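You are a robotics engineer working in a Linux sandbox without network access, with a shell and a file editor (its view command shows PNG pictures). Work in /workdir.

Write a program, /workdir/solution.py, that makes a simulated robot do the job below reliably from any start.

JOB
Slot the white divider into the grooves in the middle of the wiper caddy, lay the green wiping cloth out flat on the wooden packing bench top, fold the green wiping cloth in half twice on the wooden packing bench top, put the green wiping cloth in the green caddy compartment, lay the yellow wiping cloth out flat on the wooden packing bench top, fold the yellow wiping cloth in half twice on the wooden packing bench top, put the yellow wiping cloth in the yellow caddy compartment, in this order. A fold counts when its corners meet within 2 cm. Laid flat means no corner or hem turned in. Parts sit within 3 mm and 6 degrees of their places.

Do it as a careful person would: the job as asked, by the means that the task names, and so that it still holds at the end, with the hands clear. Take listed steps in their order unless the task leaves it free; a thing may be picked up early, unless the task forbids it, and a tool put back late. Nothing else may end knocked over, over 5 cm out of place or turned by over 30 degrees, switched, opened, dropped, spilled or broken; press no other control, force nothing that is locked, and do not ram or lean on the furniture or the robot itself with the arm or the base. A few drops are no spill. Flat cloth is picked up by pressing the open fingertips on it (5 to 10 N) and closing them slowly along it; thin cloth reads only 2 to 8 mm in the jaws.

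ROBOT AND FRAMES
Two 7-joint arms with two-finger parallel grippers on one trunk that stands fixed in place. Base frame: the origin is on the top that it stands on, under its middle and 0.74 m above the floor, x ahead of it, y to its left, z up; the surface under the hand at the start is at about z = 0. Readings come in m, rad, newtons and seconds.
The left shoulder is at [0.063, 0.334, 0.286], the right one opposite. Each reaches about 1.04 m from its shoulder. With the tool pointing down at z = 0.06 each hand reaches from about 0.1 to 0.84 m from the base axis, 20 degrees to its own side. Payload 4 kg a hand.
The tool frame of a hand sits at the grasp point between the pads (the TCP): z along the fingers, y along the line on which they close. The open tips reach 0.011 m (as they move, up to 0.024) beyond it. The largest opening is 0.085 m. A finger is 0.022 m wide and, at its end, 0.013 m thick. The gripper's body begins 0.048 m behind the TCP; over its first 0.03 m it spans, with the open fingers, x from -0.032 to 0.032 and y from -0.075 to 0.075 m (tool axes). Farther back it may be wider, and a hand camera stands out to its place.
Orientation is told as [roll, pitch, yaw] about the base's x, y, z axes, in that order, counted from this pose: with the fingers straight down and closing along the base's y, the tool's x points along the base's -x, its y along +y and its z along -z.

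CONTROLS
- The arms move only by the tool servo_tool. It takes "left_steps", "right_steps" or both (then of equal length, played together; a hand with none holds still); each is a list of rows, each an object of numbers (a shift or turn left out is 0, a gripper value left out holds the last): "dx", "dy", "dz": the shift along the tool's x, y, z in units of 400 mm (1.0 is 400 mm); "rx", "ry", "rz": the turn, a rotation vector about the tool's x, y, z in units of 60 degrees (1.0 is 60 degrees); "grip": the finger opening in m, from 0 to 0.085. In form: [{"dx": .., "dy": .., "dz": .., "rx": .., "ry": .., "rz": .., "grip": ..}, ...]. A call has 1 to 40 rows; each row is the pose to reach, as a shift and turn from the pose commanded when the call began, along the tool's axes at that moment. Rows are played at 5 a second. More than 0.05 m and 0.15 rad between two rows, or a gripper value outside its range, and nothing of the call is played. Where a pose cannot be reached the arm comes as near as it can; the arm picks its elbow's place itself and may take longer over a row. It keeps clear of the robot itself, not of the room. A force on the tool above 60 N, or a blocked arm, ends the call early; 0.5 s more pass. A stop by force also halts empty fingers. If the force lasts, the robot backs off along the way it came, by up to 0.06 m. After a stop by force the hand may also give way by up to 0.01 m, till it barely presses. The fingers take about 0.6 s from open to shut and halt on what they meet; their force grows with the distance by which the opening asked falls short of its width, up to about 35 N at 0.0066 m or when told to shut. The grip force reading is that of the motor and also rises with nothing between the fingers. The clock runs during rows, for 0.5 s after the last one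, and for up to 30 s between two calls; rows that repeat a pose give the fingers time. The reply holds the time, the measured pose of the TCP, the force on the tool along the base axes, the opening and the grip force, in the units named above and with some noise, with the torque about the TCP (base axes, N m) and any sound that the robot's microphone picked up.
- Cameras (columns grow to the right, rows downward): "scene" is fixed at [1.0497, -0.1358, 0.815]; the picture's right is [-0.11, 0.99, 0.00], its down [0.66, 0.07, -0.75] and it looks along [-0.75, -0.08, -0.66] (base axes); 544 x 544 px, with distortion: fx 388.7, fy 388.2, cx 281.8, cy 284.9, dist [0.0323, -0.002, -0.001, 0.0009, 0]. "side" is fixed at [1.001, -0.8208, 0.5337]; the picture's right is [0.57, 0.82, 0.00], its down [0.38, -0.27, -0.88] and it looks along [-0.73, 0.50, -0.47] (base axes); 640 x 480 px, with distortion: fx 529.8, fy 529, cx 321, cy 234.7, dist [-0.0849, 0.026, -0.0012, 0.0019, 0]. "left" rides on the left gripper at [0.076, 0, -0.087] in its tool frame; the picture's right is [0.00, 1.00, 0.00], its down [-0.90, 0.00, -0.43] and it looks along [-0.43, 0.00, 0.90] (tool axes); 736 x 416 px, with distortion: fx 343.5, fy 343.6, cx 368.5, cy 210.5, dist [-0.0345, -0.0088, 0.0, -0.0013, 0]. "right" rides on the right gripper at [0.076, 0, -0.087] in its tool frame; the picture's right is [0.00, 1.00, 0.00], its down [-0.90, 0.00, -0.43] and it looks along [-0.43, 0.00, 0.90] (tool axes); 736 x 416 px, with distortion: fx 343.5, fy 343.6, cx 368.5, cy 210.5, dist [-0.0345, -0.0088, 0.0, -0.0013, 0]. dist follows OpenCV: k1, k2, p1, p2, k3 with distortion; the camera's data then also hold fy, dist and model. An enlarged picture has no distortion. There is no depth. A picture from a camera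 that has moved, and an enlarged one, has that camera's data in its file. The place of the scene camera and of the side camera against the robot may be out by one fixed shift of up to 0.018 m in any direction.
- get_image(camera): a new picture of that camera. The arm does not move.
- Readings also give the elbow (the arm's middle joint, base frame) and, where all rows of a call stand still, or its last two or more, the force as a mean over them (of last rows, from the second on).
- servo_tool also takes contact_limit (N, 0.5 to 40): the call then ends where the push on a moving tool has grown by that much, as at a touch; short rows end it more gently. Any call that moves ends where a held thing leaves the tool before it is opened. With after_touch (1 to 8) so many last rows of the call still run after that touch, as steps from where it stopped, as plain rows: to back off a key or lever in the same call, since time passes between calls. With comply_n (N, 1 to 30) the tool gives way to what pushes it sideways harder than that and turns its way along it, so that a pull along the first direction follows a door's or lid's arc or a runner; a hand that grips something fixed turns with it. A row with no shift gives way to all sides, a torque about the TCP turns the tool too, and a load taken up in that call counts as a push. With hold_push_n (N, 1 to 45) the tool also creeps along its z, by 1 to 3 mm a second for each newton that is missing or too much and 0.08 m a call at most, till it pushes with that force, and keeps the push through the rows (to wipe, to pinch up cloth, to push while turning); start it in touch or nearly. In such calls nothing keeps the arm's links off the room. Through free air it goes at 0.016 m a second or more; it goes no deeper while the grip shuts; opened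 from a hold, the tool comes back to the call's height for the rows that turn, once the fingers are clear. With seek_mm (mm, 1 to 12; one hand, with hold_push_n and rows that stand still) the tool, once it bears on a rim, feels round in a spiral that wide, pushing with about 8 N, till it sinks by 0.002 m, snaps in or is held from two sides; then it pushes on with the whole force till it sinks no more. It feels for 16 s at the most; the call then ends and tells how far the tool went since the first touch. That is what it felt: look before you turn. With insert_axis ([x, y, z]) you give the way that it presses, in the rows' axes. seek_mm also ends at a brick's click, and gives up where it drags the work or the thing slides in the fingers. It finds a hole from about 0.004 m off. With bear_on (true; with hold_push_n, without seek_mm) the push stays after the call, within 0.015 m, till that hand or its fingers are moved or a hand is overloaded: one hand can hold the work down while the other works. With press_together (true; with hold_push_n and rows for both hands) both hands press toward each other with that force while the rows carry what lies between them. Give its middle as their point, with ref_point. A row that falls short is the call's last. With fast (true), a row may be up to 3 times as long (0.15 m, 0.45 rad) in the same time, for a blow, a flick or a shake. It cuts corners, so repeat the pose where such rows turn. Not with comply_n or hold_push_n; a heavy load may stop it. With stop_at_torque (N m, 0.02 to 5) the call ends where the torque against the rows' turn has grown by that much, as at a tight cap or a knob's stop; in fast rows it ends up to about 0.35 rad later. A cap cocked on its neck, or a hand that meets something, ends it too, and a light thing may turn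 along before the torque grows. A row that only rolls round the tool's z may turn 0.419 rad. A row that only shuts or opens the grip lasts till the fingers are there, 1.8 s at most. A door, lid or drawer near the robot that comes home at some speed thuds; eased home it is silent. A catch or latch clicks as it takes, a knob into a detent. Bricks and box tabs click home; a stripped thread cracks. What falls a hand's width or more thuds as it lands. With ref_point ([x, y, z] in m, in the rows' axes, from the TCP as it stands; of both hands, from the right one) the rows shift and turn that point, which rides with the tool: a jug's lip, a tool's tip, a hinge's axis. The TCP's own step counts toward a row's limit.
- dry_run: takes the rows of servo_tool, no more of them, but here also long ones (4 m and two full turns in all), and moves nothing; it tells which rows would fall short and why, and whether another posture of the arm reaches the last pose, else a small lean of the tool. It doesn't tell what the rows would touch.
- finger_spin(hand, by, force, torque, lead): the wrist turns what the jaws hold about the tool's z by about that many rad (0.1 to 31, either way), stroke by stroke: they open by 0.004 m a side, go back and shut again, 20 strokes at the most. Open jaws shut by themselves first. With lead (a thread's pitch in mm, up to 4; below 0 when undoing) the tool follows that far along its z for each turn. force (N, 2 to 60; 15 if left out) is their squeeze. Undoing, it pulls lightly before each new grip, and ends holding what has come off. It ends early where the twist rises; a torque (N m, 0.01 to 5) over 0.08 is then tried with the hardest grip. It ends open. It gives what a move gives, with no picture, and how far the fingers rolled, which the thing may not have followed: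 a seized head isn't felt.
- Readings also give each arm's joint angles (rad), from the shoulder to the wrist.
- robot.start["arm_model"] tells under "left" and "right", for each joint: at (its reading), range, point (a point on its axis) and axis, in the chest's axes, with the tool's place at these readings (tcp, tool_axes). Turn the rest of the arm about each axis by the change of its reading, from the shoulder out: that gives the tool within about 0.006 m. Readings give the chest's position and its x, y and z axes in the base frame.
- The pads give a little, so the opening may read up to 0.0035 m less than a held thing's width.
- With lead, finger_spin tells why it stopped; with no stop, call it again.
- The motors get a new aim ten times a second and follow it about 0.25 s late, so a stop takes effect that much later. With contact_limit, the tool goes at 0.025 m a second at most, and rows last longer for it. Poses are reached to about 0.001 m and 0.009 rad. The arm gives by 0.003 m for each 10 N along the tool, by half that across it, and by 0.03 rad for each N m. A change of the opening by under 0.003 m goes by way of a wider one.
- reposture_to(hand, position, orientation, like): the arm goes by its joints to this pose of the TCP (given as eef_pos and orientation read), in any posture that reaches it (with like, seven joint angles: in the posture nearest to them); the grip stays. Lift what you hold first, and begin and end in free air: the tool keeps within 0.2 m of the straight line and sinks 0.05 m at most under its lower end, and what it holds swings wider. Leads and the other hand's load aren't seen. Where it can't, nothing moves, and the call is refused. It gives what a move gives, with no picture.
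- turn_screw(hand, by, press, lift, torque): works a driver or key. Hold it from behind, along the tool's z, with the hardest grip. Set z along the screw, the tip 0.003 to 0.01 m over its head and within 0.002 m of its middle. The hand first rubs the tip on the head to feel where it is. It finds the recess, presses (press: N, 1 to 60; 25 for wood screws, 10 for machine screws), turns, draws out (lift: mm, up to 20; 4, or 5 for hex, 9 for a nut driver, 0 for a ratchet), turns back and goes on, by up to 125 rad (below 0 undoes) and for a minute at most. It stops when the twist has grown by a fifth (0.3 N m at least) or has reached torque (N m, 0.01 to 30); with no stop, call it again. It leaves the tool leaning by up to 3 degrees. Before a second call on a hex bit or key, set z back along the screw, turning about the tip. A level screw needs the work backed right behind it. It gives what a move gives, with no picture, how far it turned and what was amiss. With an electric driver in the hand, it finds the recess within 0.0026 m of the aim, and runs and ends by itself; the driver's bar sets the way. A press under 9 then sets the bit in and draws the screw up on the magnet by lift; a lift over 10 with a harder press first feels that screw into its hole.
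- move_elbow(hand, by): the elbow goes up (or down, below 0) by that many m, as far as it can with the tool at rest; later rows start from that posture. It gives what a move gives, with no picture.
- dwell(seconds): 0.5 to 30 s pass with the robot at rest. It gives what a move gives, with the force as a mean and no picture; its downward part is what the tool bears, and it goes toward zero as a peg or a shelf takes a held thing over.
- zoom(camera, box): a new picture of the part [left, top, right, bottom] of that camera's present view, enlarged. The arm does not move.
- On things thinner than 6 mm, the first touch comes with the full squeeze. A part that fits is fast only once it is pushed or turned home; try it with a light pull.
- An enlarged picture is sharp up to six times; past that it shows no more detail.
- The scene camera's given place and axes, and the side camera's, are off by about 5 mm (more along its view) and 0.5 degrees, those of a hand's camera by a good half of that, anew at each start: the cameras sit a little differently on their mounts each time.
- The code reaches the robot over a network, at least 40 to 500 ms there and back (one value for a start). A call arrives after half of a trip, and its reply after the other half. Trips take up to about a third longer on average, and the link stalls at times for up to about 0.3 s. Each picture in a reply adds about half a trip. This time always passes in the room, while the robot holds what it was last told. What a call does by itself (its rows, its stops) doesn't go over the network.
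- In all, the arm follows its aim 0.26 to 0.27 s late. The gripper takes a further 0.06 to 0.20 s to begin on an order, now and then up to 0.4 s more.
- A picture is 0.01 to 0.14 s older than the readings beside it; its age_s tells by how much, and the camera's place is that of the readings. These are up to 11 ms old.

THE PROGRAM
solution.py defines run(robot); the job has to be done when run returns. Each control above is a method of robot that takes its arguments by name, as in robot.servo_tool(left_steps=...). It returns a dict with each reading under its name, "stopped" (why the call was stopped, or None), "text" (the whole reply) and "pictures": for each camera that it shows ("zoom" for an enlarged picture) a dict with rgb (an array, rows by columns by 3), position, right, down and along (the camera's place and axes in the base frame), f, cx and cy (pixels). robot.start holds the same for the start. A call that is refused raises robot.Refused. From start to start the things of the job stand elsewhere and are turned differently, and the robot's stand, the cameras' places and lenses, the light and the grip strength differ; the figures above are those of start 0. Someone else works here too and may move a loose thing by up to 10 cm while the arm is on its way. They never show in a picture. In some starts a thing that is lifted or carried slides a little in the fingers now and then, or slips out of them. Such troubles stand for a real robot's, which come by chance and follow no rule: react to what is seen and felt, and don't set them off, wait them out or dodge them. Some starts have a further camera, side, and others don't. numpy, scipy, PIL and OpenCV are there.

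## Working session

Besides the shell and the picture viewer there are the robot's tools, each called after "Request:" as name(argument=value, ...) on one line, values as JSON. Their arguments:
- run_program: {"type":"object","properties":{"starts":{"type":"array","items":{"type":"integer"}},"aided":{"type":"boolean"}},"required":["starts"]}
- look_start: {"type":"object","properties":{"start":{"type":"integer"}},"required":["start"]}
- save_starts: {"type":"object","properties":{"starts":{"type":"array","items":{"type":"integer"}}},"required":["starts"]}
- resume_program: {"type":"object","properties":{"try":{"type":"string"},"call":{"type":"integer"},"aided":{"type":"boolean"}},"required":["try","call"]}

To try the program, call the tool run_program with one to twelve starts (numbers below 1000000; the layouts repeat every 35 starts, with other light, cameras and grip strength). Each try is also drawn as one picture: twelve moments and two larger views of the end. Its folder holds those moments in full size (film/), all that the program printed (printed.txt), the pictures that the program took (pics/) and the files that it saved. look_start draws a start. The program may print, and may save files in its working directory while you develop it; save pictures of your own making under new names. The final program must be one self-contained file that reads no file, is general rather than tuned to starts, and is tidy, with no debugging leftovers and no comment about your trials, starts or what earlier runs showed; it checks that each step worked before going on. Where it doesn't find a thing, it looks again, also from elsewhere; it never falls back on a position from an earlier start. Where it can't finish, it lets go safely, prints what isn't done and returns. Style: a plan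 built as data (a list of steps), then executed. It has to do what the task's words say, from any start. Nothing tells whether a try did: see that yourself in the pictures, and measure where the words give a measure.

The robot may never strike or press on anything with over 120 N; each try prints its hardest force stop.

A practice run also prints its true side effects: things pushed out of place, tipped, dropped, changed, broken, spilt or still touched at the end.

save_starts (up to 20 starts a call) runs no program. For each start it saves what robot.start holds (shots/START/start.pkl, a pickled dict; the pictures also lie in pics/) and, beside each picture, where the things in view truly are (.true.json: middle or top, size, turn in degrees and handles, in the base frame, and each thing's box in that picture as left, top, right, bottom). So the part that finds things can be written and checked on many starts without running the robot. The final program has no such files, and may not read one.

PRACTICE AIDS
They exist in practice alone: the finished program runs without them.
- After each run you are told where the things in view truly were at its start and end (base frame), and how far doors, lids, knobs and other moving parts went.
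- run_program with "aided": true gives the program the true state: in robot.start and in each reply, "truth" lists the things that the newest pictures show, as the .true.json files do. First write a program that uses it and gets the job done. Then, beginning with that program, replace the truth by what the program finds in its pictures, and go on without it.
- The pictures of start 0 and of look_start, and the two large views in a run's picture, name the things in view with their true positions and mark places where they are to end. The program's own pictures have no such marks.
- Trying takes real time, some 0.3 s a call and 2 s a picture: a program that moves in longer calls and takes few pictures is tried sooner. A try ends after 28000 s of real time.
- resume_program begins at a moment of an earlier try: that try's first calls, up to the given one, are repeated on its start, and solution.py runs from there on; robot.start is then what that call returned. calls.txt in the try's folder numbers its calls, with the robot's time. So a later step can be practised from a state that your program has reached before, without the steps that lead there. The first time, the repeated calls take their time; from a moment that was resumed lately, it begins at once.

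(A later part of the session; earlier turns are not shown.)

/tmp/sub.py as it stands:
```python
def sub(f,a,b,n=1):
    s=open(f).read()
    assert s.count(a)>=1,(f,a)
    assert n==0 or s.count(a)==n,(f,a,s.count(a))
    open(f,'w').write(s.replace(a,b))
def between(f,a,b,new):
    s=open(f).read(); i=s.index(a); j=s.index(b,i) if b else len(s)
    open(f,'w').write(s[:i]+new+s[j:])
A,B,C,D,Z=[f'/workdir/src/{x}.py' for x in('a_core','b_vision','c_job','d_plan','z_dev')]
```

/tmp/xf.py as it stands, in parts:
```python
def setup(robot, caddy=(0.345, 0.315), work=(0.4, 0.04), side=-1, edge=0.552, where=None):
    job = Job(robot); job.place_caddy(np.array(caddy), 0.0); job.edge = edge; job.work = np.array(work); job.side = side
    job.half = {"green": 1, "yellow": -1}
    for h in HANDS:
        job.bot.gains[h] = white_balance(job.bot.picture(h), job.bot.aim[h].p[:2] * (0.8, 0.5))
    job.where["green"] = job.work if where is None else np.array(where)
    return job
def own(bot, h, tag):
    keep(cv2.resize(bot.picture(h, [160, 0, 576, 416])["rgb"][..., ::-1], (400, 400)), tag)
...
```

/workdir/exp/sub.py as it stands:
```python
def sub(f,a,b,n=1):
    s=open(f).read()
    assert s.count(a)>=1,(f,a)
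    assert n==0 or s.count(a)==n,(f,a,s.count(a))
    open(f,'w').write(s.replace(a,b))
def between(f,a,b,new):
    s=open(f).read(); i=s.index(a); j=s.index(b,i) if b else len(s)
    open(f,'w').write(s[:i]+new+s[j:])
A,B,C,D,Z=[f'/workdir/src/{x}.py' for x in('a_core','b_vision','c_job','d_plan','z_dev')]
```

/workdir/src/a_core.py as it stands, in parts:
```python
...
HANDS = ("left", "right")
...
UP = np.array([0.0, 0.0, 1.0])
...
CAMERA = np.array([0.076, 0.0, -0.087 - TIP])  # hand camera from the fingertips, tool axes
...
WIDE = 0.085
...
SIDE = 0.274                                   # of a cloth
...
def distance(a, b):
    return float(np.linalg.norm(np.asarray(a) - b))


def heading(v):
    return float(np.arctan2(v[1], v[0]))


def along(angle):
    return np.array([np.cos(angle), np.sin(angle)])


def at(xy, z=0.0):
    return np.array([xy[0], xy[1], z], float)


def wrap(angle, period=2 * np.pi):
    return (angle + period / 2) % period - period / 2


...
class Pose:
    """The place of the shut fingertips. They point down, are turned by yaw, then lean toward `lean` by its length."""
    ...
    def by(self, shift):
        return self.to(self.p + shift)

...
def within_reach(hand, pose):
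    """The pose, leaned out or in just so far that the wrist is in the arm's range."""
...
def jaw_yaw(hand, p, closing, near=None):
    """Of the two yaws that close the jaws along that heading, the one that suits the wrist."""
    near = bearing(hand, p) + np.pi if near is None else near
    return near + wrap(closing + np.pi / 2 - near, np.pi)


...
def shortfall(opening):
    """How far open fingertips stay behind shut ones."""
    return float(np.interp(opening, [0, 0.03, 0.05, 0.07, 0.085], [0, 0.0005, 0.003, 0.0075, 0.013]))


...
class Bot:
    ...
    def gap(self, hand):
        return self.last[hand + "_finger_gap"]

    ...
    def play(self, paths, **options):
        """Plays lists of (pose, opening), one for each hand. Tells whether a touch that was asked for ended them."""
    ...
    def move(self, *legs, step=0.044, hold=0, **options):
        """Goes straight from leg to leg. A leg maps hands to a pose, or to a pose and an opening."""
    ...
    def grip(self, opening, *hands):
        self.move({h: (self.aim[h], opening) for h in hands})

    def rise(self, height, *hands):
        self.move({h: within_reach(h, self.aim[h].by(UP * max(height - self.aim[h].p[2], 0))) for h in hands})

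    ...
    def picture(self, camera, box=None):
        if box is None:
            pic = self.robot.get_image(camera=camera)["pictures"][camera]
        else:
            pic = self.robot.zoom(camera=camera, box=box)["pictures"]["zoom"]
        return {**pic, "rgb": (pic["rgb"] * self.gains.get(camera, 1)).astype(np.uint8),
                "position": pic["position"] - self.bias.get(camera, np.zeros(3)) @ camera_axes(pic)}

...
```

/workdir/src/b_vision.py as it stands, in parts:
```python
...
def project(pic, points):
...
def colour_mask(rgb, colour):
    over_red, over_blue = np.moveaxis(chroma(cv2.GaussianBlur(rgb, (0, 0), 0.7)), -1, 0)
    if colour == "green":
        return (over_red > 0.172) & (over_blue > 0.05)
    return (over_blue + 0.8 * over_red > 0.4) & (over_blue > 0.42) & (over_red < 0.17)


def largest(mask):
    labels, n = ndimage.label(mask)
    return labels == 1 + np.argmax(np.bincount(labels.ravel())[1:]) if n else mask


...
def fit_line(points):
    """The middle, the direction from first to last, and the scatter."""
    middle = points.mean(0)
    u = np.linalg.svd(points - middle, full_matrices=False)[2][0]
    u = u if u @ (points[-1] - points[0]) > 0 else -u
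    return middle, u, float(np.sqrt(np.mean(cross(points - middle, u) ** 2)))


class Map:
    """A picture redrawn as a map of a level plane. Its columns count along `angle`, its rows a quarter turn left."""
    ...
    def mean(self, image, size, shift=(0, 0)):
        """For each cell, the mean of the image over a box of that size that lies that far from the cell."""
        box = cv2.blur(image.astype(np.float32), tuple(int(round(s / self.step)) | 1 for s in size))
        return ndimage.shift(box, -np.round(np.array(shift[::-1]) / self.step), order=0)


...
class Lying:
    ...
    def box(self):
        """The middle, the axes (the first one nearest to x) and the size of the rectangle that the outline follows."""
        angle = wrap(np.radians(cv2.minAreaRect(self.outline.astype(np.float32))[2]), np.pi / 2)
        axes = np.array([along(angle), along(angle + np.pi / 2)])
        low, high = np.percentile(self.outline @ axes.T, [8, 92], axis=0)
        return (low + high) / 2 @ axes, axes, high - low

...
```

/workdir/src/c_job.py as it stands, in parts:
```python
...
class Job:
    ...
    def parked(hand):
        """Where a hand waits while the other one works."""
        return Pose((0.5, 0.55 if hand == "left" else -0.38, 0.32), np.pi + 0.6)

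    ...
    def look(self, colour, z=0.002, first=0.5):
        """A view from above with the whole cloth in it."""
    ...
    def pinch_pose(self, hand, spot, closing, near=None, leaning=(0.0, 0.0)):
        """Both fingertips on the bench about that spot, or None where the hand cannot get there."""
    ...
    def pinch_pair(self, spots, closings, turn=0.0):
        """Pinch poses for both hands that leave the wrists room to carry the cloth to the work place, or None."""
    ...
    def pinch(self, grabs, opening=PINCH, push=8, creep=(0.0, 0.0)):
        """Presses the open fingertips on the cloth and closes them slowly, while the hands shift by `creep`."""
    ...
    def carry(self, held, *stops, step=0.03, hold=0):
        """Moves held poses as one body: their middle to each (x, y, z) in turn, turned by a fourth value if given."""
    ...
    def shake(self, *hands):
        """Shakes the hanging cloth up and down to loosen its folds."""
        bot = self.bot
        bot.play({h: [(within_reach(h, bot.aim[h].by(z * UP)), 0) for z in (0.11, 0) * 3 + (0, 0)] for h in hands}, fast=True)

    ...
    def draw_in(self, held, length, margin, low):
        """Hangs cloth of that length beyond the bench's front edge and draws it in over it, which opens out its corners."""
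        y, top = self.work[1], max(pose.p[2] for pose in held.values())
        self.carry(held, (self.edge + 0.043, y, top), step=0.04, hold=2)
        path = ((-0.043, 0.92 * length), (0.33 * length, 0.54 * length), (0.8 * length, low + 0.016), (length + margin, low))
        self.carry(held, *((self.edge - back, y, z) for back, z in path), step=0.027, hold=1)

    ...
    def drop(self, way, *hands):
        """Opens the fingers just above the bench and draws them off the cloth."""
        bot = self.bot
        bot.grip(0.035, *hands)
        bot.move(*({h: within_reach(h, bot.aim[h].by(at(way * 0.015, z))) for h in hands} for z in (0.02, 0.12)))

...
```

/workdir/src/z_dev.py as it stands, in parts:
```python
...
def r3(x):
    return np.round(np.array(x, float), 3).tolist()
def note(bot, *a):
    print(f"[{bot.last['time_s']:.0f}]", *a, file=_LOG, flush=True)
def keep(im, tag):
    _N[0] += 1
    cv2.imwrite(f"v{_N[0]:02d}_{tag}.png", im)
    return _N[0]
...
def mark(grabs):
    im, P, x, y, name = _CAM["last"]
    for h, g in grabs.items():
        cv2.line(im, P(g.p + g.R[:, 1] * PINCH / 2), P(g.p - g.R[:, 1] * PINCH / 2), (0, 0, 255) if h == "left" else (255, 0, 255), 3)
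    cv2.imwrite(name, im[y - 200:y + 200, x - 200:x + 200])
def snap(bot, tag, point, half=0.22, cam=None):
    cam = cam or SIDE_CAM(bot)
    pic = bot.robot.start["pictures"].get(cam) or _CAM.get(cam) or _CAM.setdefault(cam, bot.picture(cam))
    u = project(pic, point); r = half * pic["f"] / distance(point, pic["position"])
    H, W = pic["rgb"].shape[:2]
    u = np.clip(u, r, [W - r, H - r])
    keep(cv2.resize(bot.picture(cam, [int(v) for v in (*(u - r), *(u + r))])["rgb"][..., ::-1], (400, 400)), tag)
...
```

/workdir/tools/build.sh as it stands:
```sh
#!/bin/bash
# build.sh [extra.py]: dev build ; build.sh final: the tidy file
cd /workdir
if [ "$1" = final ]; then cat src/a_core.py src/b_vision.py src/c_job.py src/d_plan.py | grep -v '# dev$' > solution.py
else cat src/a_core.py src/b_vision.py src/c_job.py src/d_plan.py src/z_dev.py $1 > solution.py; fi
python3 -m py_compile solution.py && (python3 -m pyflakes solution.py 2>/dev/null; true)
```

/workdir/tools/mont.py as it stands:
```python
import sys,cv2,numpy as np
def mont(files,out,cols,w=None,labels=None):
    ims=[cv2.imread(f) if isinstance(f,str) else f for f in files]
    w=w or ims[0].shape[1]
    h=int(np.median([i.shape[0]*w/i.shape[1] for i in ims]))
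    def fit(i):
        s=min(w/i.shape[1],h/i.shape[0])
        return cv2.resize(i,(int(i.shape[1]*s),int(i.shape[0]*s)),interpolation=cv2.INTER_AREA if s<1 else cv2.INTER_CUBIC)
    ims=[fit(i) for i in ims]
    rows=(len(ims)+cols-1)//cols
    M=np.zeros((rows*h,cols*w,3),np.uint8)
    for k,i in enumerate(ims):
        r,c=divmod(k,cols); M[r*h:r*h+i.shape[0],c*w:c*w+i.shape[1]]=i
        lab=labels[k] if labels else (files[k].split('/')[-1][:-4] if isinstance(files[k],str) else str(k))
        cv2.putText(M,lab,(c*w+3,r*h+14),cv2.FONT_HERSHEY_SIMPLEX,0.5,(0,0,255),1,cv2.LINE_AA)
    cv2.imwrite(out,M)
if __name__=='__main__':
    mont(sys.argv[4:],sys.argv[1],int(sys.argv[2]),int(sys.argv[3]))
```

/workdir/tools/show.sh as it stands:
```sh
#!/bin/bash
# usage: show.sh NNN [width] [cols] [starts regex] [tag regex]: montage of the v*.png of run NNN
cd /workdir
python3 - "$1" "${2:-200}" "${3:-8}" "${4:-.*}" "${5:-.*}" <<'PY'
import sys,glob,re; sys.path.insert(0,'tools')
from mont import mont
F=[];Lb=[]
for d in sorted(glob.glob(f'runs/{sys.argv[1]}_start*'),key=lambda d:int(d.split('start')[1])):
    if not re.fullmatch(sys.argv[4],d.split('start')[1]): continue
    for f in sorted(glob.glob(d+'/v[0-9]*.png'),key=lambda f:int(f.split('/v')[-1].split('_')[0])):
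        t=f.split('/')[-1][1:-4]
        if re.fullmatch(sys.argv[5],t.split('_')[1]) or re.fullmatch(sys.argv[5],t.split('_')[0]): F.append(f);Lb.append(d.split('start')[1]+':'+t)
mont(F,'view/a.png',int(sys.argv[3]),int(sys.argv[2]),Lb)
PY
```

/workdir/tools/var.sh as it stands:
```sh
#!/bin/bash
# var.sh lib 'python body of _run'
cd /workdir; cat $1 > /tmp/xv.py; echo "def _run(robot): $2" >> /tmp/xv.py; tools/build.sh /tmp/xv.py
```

View /workdir/view/a.png

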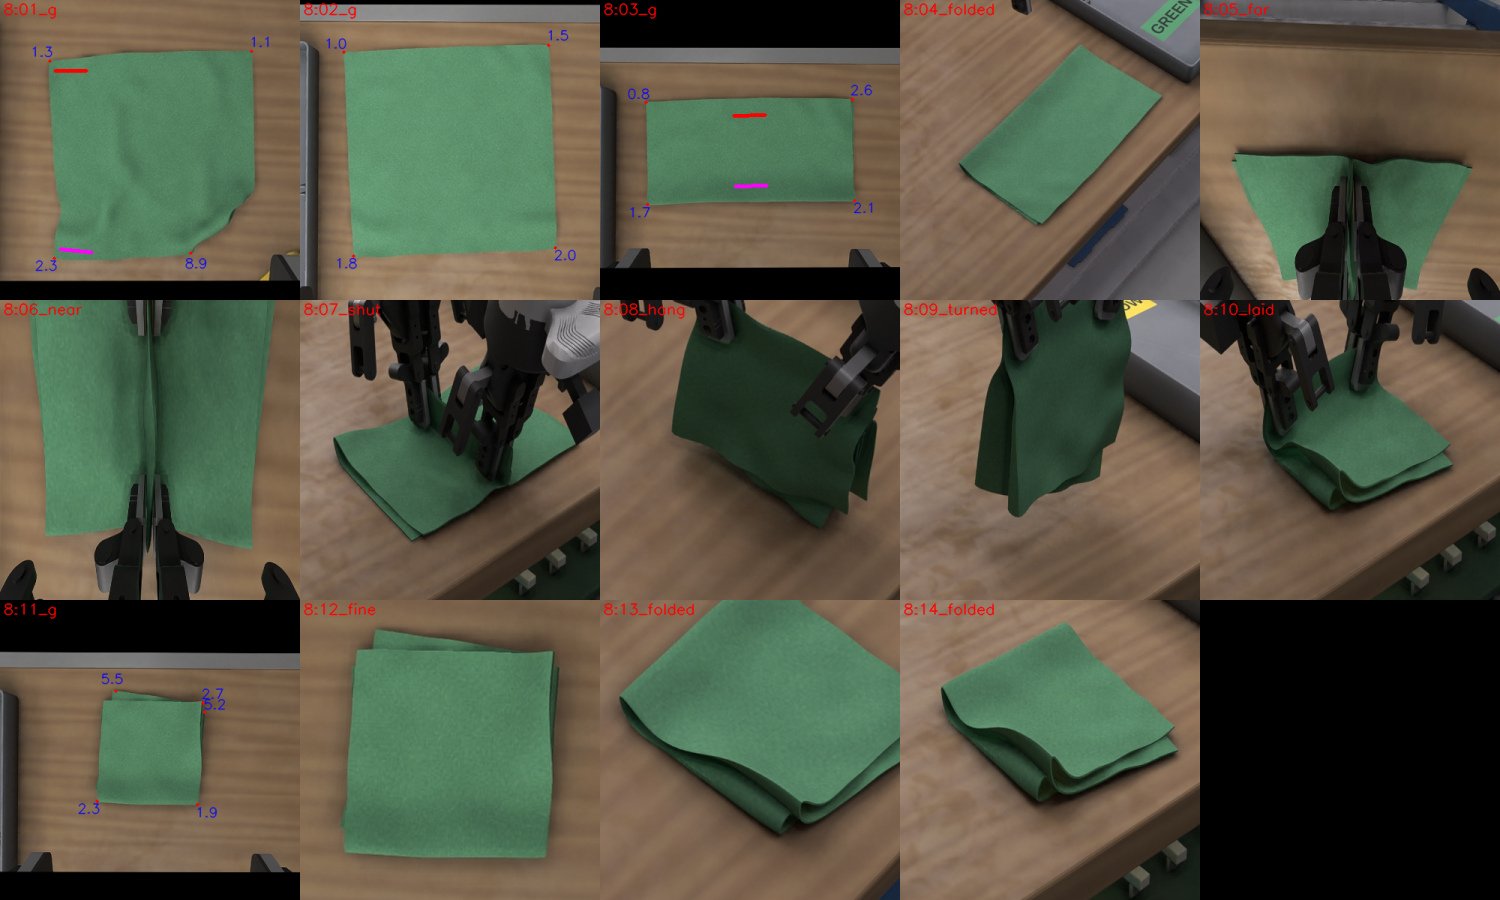

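```bash
cd /workdir; tools/show.sh 048 520 3 '.*' 'far|near|shut|hang|turned|laid|fine|13|14'; cat runs/048*/log.txt | cut -c1-200; cat runs/048*/calls.txt | tail -26 | cut -c1-100
```

```text
[74] look 1 g area 0.916 at [0.354, 0.018] flaws [1.1, 1.3, 2.3, 8.9] hems [2.1] box [0.272, 0.268] misfit [0.039, 0.056] relief 0.13
[74] RELAY cost 2.172 span 0.264 turn 1.55 way -1.0
[90] pinch [('l', [0.459, 0.121, 0.002], [0.0, -0.0], 0.0025), ('r', [0.221, 0.116, 0.002], [0.0, -0.0], 0.005)]
[104] spread [(-0.003, 5.3), (-0.003, 3.3)]
[109] look 2 g area 0.995 at [0.396, 0.046] flaws [1.0, 1.5, 1.8, 2.0] hems [2.0] box [0.274, 0.272] misfit [0.002, 0.004] relief 0.07
[109] FLAT
[120] pinch [('l', [0.39, 0.166, 0.002], [-0.0, 0.0], 0.0025), ('r', [0.402, -0.077, 0.002], [-0.0, 0.0], 0.0024)]
[134] look 3 g area 0.504 at [0.451, 0.042] flaws [0.8, 1.7, 2.1, 2.6] hems [2.2] box [0.138, 0.274] misfit [0.004, 0.005] relief 0.08
[134] FOLD extra [0.001, 0.002] gap 0.002
[152] pinch [('l', [0.495, 0.044, 0.005], [-0.28, -0.005], 0.0053), ('r', [0.407, 0.042, 0.005], [0.28, 0.005], 0.006)]
[158] gaps 0.0034 0.0041
[169] look 11 g area 0.258 at [0.457, 0.043] flaws [1.9, 2.3, 2.7, 5.2] hems [7.1] box [0.146, 0.136] misfit [0.01, 0.012] relief 0.19
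52 130.7 s servo_tool
53 134.1 s servo_tool
54 134.1 s zoom
55 134.8 s get_image
56 134.9 s zoom
57 139.7 s servo_tool
58 141.5 s servo_tool
59 150.9 s servo_tool
60 151.9 s servo_tool
61 151.9 s zoom
62 152.1 s zoom
63 152.2 s get_image
64 152.3 s zoom
65 154.2 s servo_tool
66 154.3 s zoom
67 157.6 s servo_tool
68 157.6 s zoom
69 159.4 s servo_tool
70 162.4 s servo_tool
71 162.5 s zoom
72 164.1 s servo_tool
73 165.7 s servo_tool
74 169.0 s servo_tool
75 169.1 s zoom
76 169.5 s zoom
77 169.6 s zoom
```

View /workdir/view/a.png

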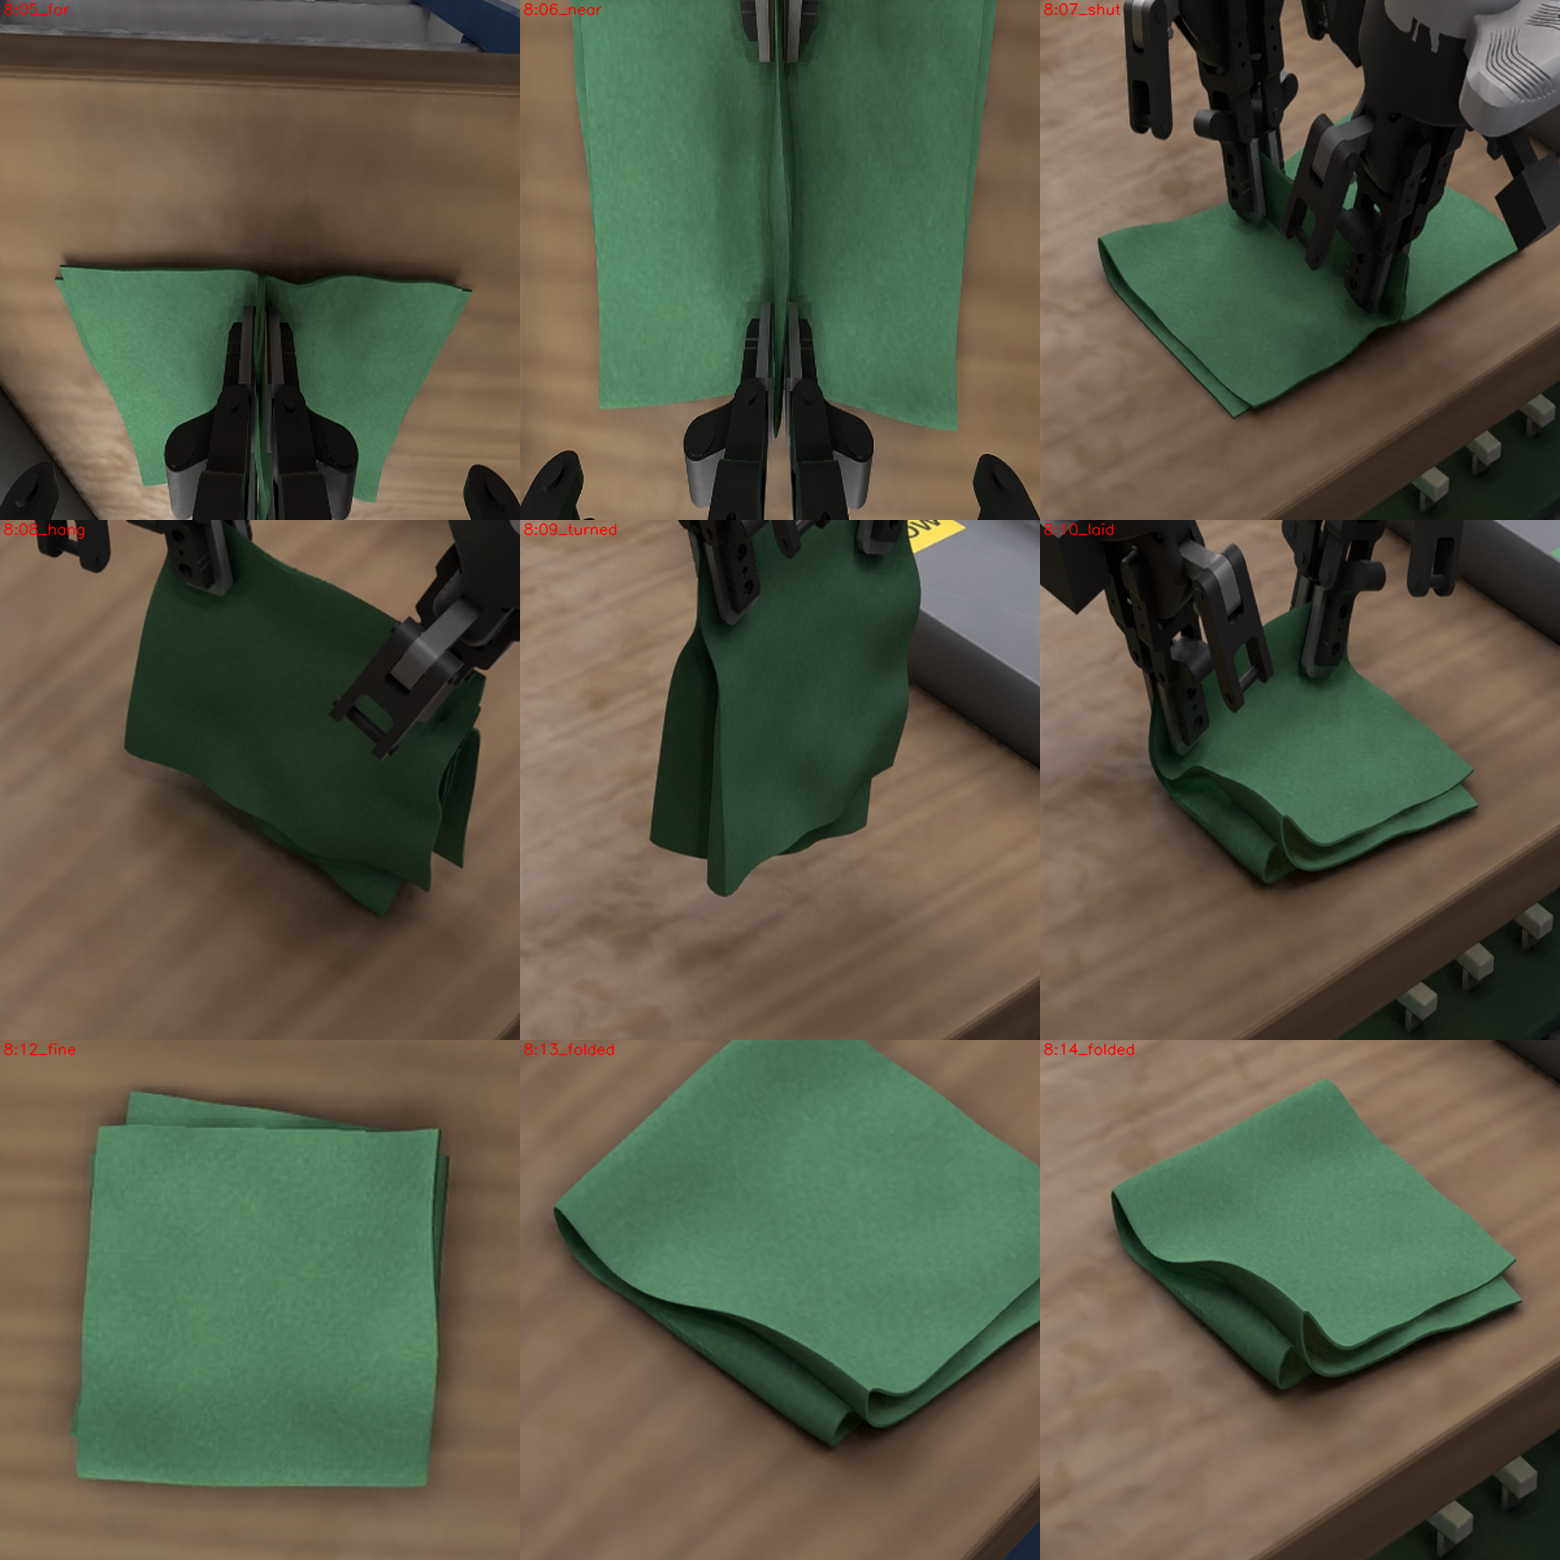

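```bash
cd /workdir; python3 - <<'E'
exec(open('/tmp/sub.py').read())
between('/tmp/xf.py','def two(',None,'''def gaps(bot, tag):
    note(bot, "gaps", tag, bot.gap("left"), bot.gap("right"), bot.last["left_finger_force"], bot.last["right_finger_force"], bot.last["left_ft_force"], bot.last["right_ft_force"])
def sideview(job, centre, way, hand="left", z=0.07, dist=0.2):
    bot = job.bot
    eye = at(centre + way * 0.12, 0.13)
    pose = Pose(eye, heading(way) + np.pi, -way * 0.35)
    bot.move({h: (within_reach(h, pose.by(-pose.R @ CAMERA + (0, 0, 0.03))) if h == hand else job.parked(h), WIDE) for h in HANDS}, hold=1)
    snap2(bot, "edge", hand, at(centre, 0.01), 0.09)
    bot.rise(0.2, hand)
def snap2(bot, tag, cam, point, half):
    pic = bot.picture(cam)
    u = project(pic, point); r = half * pic["f"] / distance(point, pic["position"])
    H, W = pic["rgb"].shape[:2]; r = min(r, H / 2 - 1)
    u = np.clip(u, r, [W - r, H - r])
    keep(cv2.resize(bot.picture(cam, [int(v) for v in (*(u - r), *(u + r))])["rgb"][..., ::-1], (400, 400)), tag)
def two(job, opening=0.08, push=4, a=0.016, b=0.016, near="right", colour="green", soft=None):
    bot = job.bot
    centre, (u, v), size = job.view.box()
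    far = "left" if near == "right" else "right"
    turn = (np.pi / 2 if near == "right" else -np.pi / 2) - heading(u)
    grabs = job.pinch_pair({near: centre - u * (size[0] / 2 - a), far: centre + u * (size[0] / 2 - b)}, {h: v for h in HANDS}, turn)
    mark(grabs)
    job.pinch(grabs, opening, push); gaps(bot, "shut")
    if soft: bot.grip(soft, *HANDS); gaps(bot, "soft")
    own(bot, far, "far")
    held = job.held(*HANDS)
    middle = np.mean([pose.p[:2] for pose in held.values()], 0)
    job.carry(held, (*middle, 0.05), step=0.025, hold=1); gaps(bot, "low"); own(bot, far, "low")
    job.carry(held, (*middle, 0.125), step=0.025, hold=1); gaps(bot, "hang"); own(bot, far, "hang")
    job.carry(held, (*middle, 0.14, turn), step=0.025, hold=1); gaps(bot, "turned"); own(bot, far, "turned")
    snap(bot, "turned", [*middle, 0.07], 0.1, cam="scene")
    job.draw_in(job.held(*HANDS), (SIDE - opening) / 2, 0.035, 0.012); gaps(bot, "laid"); own(bot, far, "laid")
    job.drop(-along(0), *HANDS)
    job.where[colour] = np.array([job.edge - 0.1, job.work[1]])
    view = job.look(colour, 0.007, 0.36)
    snap(bot, "folded", [*view.centre, 0.0], 0.09, cam="scene")
    sideview(job, view.centre, along(np.pi / 4))
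''')
E
tools/var.sh /tmp/xf.py 'job = setup(robot, where=(0.45, 0.04)); job.look("green", 0.0034, 0.36); two(job)'
```

```text
(no output)
```

Request:
resume_program(try="048_start8", call=56, aided=true)

```text
start 8: the program ran to its end; ended at 176 s after 29 calls; force stops 0; side effects: none; picture: runs/049_start8/film.png
truly, at the start (base frame, m): white divider middle [0.415, 0.525, 0.018], turned 48.0 degrees; green wiping cloth middle [0.404, -0.317, 0.016]; wooden packing bench top top [0.17, 0.175, 0.0], turned -90.0 degrees; green caddy compartment top [0.44, 0.315, 0.004], turned 90.0 degrees; yellow wiping cloth middle [0.132, -0.185, 0.021]; yellow caddy compartment top [0.25, 0.315, 0.004], turned 90.0 degrees; wiper caddy middle [0.345, 0.315, 0.02], turned 90.0 degrees
truly, at the end (base frame, m): white divider middle [0.415, 0.525, 0.018], turned 48.0 degrees; green wiping cloth middle [0.458, 0.047, 0.004]; wooden packing bench top top [0.17, 0.175, 0.0], turned -90.0 degrees; green caddy compartment top [0.44, 0.315, 0.004], turned 90.0 degrees; yellow wiping cloth middle [0.132, -0.185, 0.021]; yellow caddy compartment top [0.25, 0.315, 0.004], turned 90.0 degrees; wiper caddy middle [0.345, 0.315, 0.02], turned 90.0 degrees; loose chain link middle [0.403, 0.0, -0.193], turned 94.0 degrees; white crossbar middle [0.402, 0.185, -0.199], turned 93.0 degrees
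truly, parts that move: blue sample box left front ear turns from 90 (shut) to 0 (open) degrees: -0 at the start, -0 to -0 on the way, -0 at the end
```

```bash
cd /workdir; cat runs/049*/log.txt | cut -c1-200; tools/show.sh 049 390 4
```

```text
[134] look 1 g area 0.504 at [0.45, 0.043] flaws [0.8, 1.9, 2.0, 2.3] hems [2.3] box [0.138, 0.274] misfit [0.003, 0.005] relief 0.08
[151] pinch [('l', [0.498, 0.042, 0.006], [-0.28, -0.003], 0.0042), ('r', [0.406, 0.044, 0.005], [0.28, 0.003], 0.0062)]
[151] gaps shut 0.0042 0.0062 32.9 6.2 [0.8, 0.4, 4.8] [-0.4, -1.2, 5.8]
[153] gaps low 0.0042 0.0055 33.5 5.8 [0.8, -0.2, -0.1] [0.2, 0.0, 0.7]
[154] gaps hang 0.0042 0.0055 33.5 5.4 [-0.6, -0.5, -0.1] [1.5, 0.3, 0.1]
[158] gaps turned 0.0042 0.0055 32.6 5.6 [1.1, -1.1, 0.8] [0.0, 1.1, 0.0]
[163] gaps laid 0.0042 0.0064 33.0 6.0 [0.2, -0.8, 2.9] [0.3, 1.1, 0.3]
[169] look 8 g area 0.259 at [0.461, 0.044] flaws [0.8, 2.5, 3.2, 4.7] hems [] box [0.142, 0.141] misfit [0.008, 0.009] relief 0.25
```

View /workdir/view/a.png

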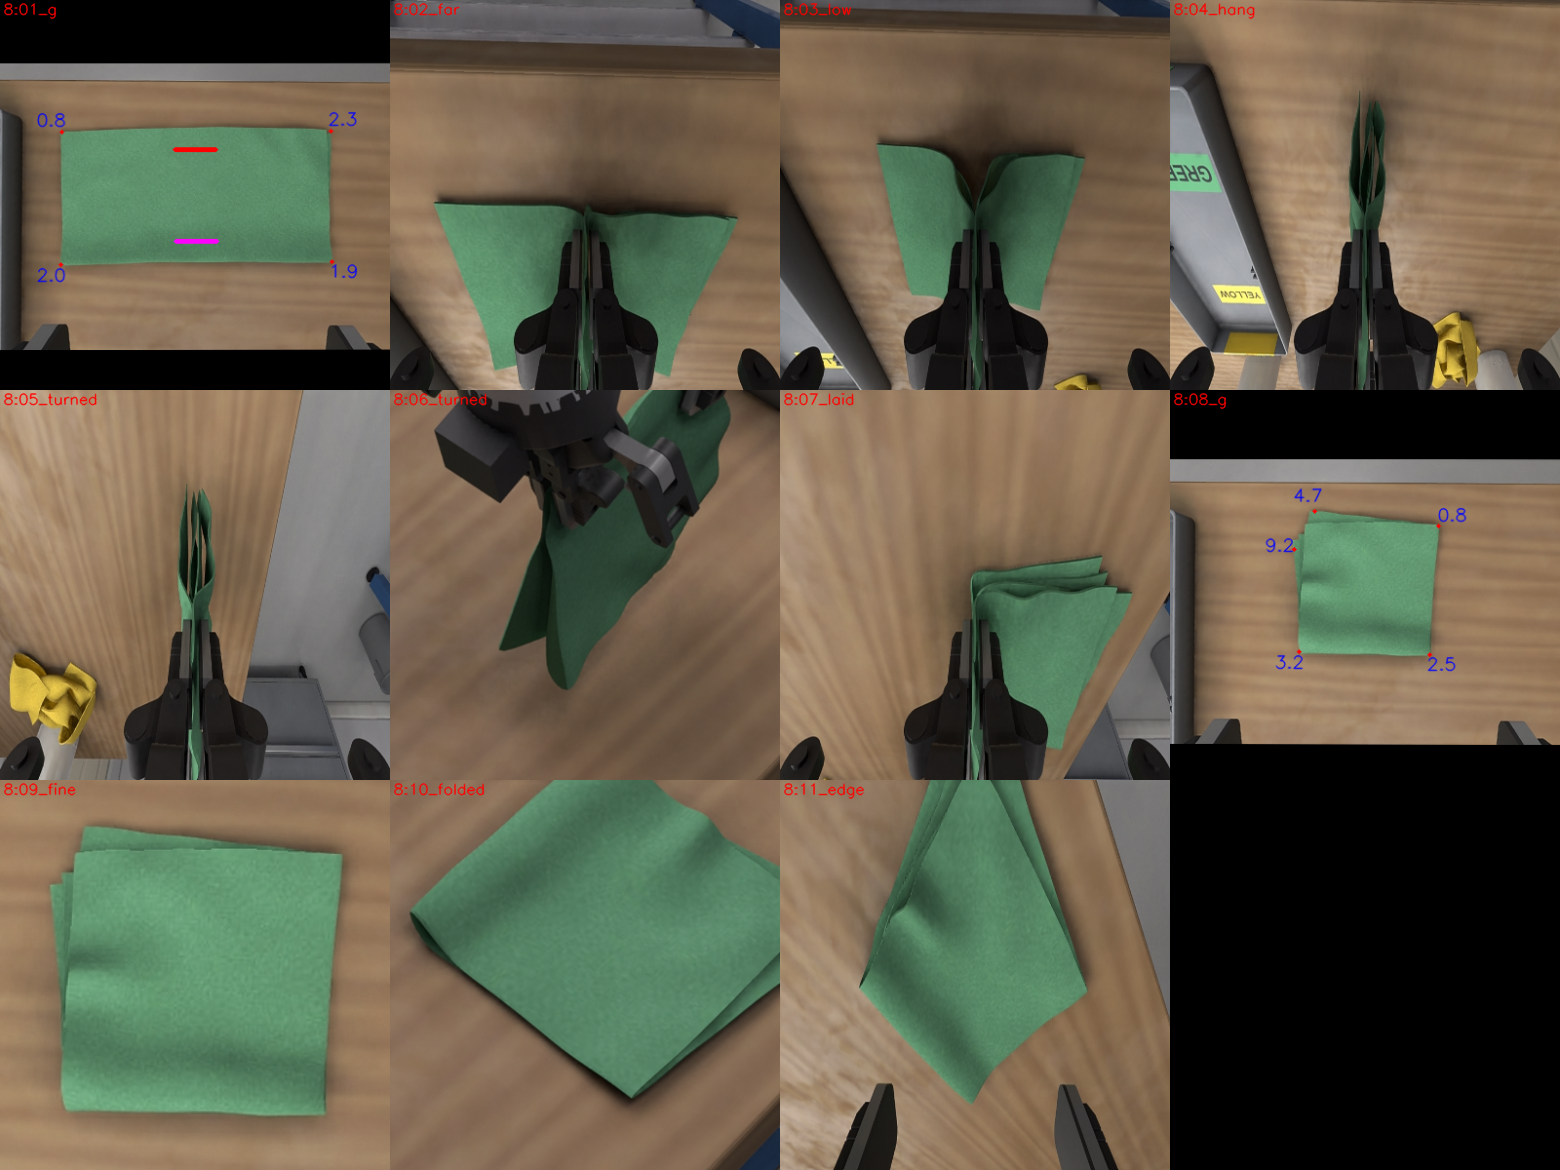

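```bash
cd /workdir
cat >> /tmp/xf.py <<'E'
def clasp(job, rim, inward, bite, opening, tilt, turn, hand="left", push=8):
    bot = job.bot
    spot = rim + inward * (bite - opening / 2)
    grab = Pose(at(spot, 0.002), jaw_yaw(hand, spot, heading(inward), np.pi - turn / 2), tilt * inward)
    job.pinch({hand: grab}, opening, push, creep=inward * (opening - 0.01) / 2)
    gaps(bot, "clasp")
def free_end(pic, colour, near):
    m = Map(pic, near, 0.002, (0.09, 0.12))
    mask = largest(ndimage.binary_opening(colour_mask(m.rgb, colour) & m.seen))
    keep(np.ascontiguousarray(cv2.resize(m.rgb, (400, 400))[..., ::-1].transpose(1, 0, 2)[::-1, ::-1]), "end")
    rows = np.nonzero(mask.sum(1) > 25)[0][10:-10]
    hem = np.array([m.xy[r, np.nonzero(mask[r])[0][-1]] for r in rows])
    middle, v, wavy = fit_line(hem)
    u = np.array([v[1], -v[0]])
    band = mask & (np.abs((m.xy - middle) @ u + 0.02) < 0.01)
    sides = np.percentile((m.xy[band] - middle) @ v, [1, 99])
    return middle + v * sides.mean(), u, np.ptp(sides), wavy
def sfold(job, bite=0.05, opening=0.064, tilt=0.05, low=0.06, colour="green", over=0.0, ironing=False):
    bot = job.bot
    centre, (u, v), size = job.view.box()
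    way = job.side * v
    turn = wrap(-heading(way))
    clasp(job, centre + way * size[1] / 2, -way, bite, opening, tilt, turn)
    own(bot, "left", "clasp")
    held = job.held("left"); start = held["left"].p[:2]; length = size[1] - bite
    job.carry(held, (*start, 0.02), (*(start - 0.06 * way), 0.12), (*centre, length + 0.025), (*centre, length + 0.025, turn), hold=1)
    gaps(bot, "hang"); snap(bot, "hang", [*centre, 0.14], 0.16, cam="scene")
    job.draw_in(job.held("left"), length, 0.015, low)
    snap(bot, "drawn", [job.edge - 0.14, job.work[1], 0.03], 0.16, cam="side")
    held = job.held("left"); y = job.work[1]
    job.carry(held, (job.edge - 0.18, y, 0.085), (job.edge - 0.15, y, 0.085), hold=1)
    end, u2, width, wavy = free_end(bot.picture("left"), colour, np.array([job.edge - 0.04, y]))
    note(bot, "free end", r3(end), r3(heading(u2)), r3(width), r3(wavy))
    snap(bot, "apex", [job.edge - 0.1, y, 0.03], 0.12, cam="side")
    goal = end - u2 * (bite - 0.005 - over)
    job.carry(held, *((*(goal - u2 * back), z, heading(u2)) for back, z in ((0.04, 0.06), (0.012, 0.028), (0, 0.012), (0, 0.006))), step=0.02, hold=1)
    gaps(bot, "placed"); snap(bot, "placed", [job.edge - 0.1, y, 0.02], 0.1, cam="side")
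    pose = bot.aim["left"]
    bot.play({"left": [(pose.by(at(u2 * (gap - 0.005) / 2, -shortfall(gap))), gap) for gap in (*np.linspace(0.012, opening + 0.006, 7), opening + 0.006)]})
    gaps(bot, "open"); snap(bot, "open", [job.edge - 0.1, y, 0.02], 0.1, cam="side")
    bot.rise(0.12, "left")
    job.where[colour] = end - 0.07 * u2
    view = job.look(colour, 0.007, 0.36)
    snap(bot, "folded", [*view.centre, 0.0], 0.09, cam="scene")
E
tools/var.sh /tmp/xf.py 'job = setup(robot, where=(0.45, 0.04)); job.look("green", 0.0034, 0.36); sfold(job)'
```

```text
(no output)
```

Request:
resume_program(try="048_start8", call=56, aided=true)

```text
start 8: the program ran to its end; ended at 170 s after 27 calls; force stops 0; side effects: none; picture: runs/050_start8/film.png
truly, at the start (base frame, m): white divider middle [0.415, 0.525, 0.018], turned 48.0 degrees; green wiping cloth middle [0.404, -0.317, 0.016]; wooden packing bench top top [0.17, 0.175, 0.0], turned -90.0 degrees; green caddy compartment top [0.44, 0.315, 0.004], turned 90.0 degrees; yellow wiping cloth middle [0.132, -0.185, 0.021]; yellow caddy compartment top [0.25, 0.315, 0.004], turned 90.0 degrees; wiper caddy middle [0.345, 0.315, 0.02], turned 90.0 degrees
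truly, at the end (base frame, m): white divider middle [0.415, 0.525, 0.018], turned 48.0 degrees; green wiping cloth middle [0.459, 0.046, 0.007]; wooden packing bench top top [0.17, 0.175, 0.0], turned -90.0 degrees; green caddy compartment top [0.44, 0.315, 0.004], turned 90.0 degrees; yellow wiping cloth middle [0.132, -0.185, 0.021]; yellow caddy compartment top [0.25, 0.315, 0.004], turned 90.0 degrees; wiper caddy middle [0.345, 0.315, 0.02], turned 90.0 degrees
```

```bash
cd /workdir; cat runs/050*/log.txt | cut -c1-200; tools/show.sh 050 390 4
```

```text
[134] look 1 g area 0.504 at [0.45, 0.043] flaws [0.8, 1.8, 2.1, 2.3] hems [2.2] box [0.138, 0.274] misfit [0.004, 0.006] relief 0.08
[146] pinch [('l', [0.45, -0.053, 0.002], [-0.001, 0.05], 0.0068)]
[146] gaps clasp 0.0068 0.0849 12.2 0.0 [-0.4, -2.3, 7.1] [0.1, 0.0, 0.0]
[151] gaps hang 0.0061 0.0849 9.2 0.1 [0.0, 0.5, 0.1] [0.3, 0.2, 0.2]
[159] free end [0.535, 0.052] 0.118 0.138 0.002
[162] gaps placed 0.0047 0.0849 32.7 0.0 [-0.9, -0.6, 0.8] [0.1, 0.9, 0.3]
[164] gaps open 0.0704 0.0849 0.1 0.0 [0.0, 0.1, -0.3] [0.0, -0.1, 0.6]
[170] look 9 g area 0.264 at [0.462, 0.046] flaws [1.4, 3.2, 3.8, 7.1] hems [6.8] box [0.143, 0.14] misfit [0.008, 0.008] relief 0.48
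```

View /workdir/view/a.png

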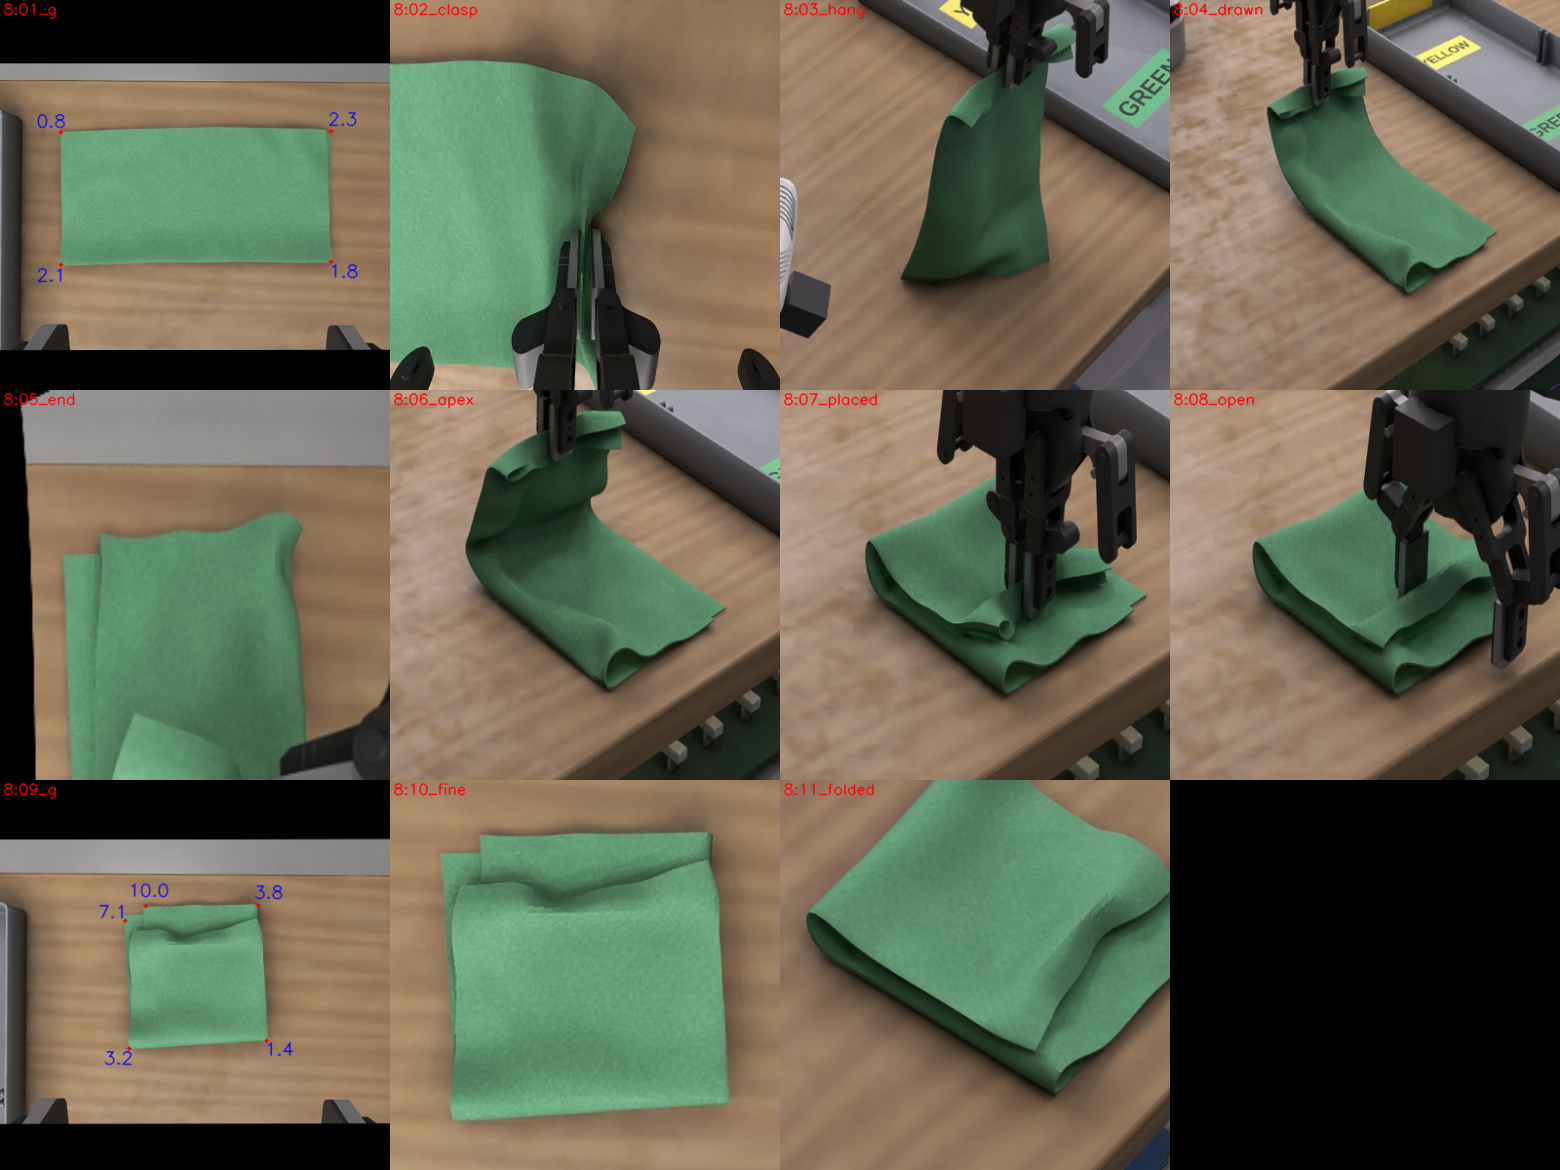

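```bash
cd /workdir
cat >> /tmp/xf.py <<'E'
def reclose(bot, hand, limit=0.0075):
    for _ in range(2):
        if bot.gap(hand) < limit: break
        bot.move({hand: (bot.aim[hand].by(0.001 * UP), bot.gap(hand) + 0.003)}, {hand: (bot.aim[hand].by(0.001 * UP), 0)}, hold=1)
        gaps(bot, "reclosed")
def one(job, opening=0.066, push=4, du=0.0, dv=0.0, hand="left", colour="green", lean=0.0, shake=False, low=0.012, sense=-1):
    bot = job.bot
    centre, (u, v), size = job.view.box()
    job.pinch({hand: job.pinch_pose(hand, centre + du * u + dv * v, v, np.pi)}, opening, push); gaps(bot, "shut")
    reclose(bot, hand)
    own(bot, hand, "pinch")
    held = job.held(hand); middle = held[hand].p[:2]; turn = sense * np.pi / 2 - heading(u)
    job.carry(held, (*middle, 0.125), (*middle, 0.14, turn), step=0.025, hold=1)
    if shake: job.shake(hand)
    gaps(bot, "hang"); snap(bot, "hang", [*middle, 0.08], 0.1, cam="side")
    lay(job, hand, (SIDE - opening) / 2, lean, low)
def lay(job, hand, length, lean=0.0, low=0.012, colour="green"):
    bot = job.bot; y = job.work[1]; yaw = bot.aim[hand].yaw
    bot.move({hand: within_reach(hand, Pose((job.edge + 0.043, y, 0.14), yaw))}, step=0.04, hold=2)
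    path = ((-0.043, 0.92 * length, 0), (0.33 * length, 0.54 * length, 0.7), (0.8 * length, low + 0.016, 1), (length + 0.035, low, 1))
    bot.move(*({hand: within_reach(hand, Pose((job.edge - back, y, z), yaw, (lean * s, 0)))} for back, z, s in path), step=0.027, hold=1)
    gaps(bot, "laid"); snap(bot, "laid", [job.edge - 0.09, y, 0.02], 0.09, cam="side")
    if lean > 0.3:
        p = bot.aim[hand]
        bot.move({hand: (p.by(0.006 * UP), 0.018)}, hold=1)
        bot.move({hand: p.by(0.006 * UP - 0.045 * p.R[:, 2])}, {hand: Pose(p.p + (-0.03, 0, 0.12), yaw)}, step=0.03)
    else: job.drop(-along(0), hand)
    job.where[colour] = np.array([job.edge - 0.1, y])
    job.look(colour, 0.007, 0.36)
def start(robot):
    job = setup(robot, where=(0.45, 0.04)); job.look("green", 0.0034, 0.36); return job
E
tools/var.sh /tmp/xf.py 'one(start(robot))'
```

```text
(no output)
```

Request:
resume_program(try="048_start8", call=56)

```text
start 8: the program ran to its end; ended at 166 s after 21 calls; force stops 0; side effects: none; picture: runs/051_start8/film.png
truly, at the start (base frame, m): white divider middle [0.415, 0.525, 0.018], turned 48.0 degrees; green wiping cloth middle [0.404, -0.317, 0.016]; wooden packing bench top top [0.17, 0.175, 0.0], turned -90.0 degrees; green caddy compartment top [0.44, 0.315, 0.004], turned 90.0 degrees; yellow wiping cloth middle [0.132, -0.185, 0.021]; yellow caddy compartment top [0.25, 0.315, 0.004], turned 90.0 degrees; wiper caddy middle [0.345, 0.315, 0.02], turned 90.0 degrees
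truly, at the end (base frame, m): white divider middle [0.415, 0.525, 0.018], turned 48.0 degrees; green wiping cloth middle [0.45, 0.04, 0.005]; wooden packing bench top top [0.17, 0.175, 0.0], turned -90.0 degrees; green caddy compartment top [0.44, 0.315, 0.004], turned 90.0 degrees; yellow wiping cloth middle [0.132, -0.185, 0.021]; yellow caddy compartment top [0.25, 0.315, 0.004], turned 90.0 degrees; wiper caddy middle [0.345, 0.315, 0.02], turned 90.0 degrees
```

```bash
cd /workdir; tools/var.sh /tmp/xf.py 'one(start(robot), opening=0.05, push=3)'
```

```text
(no output)
```

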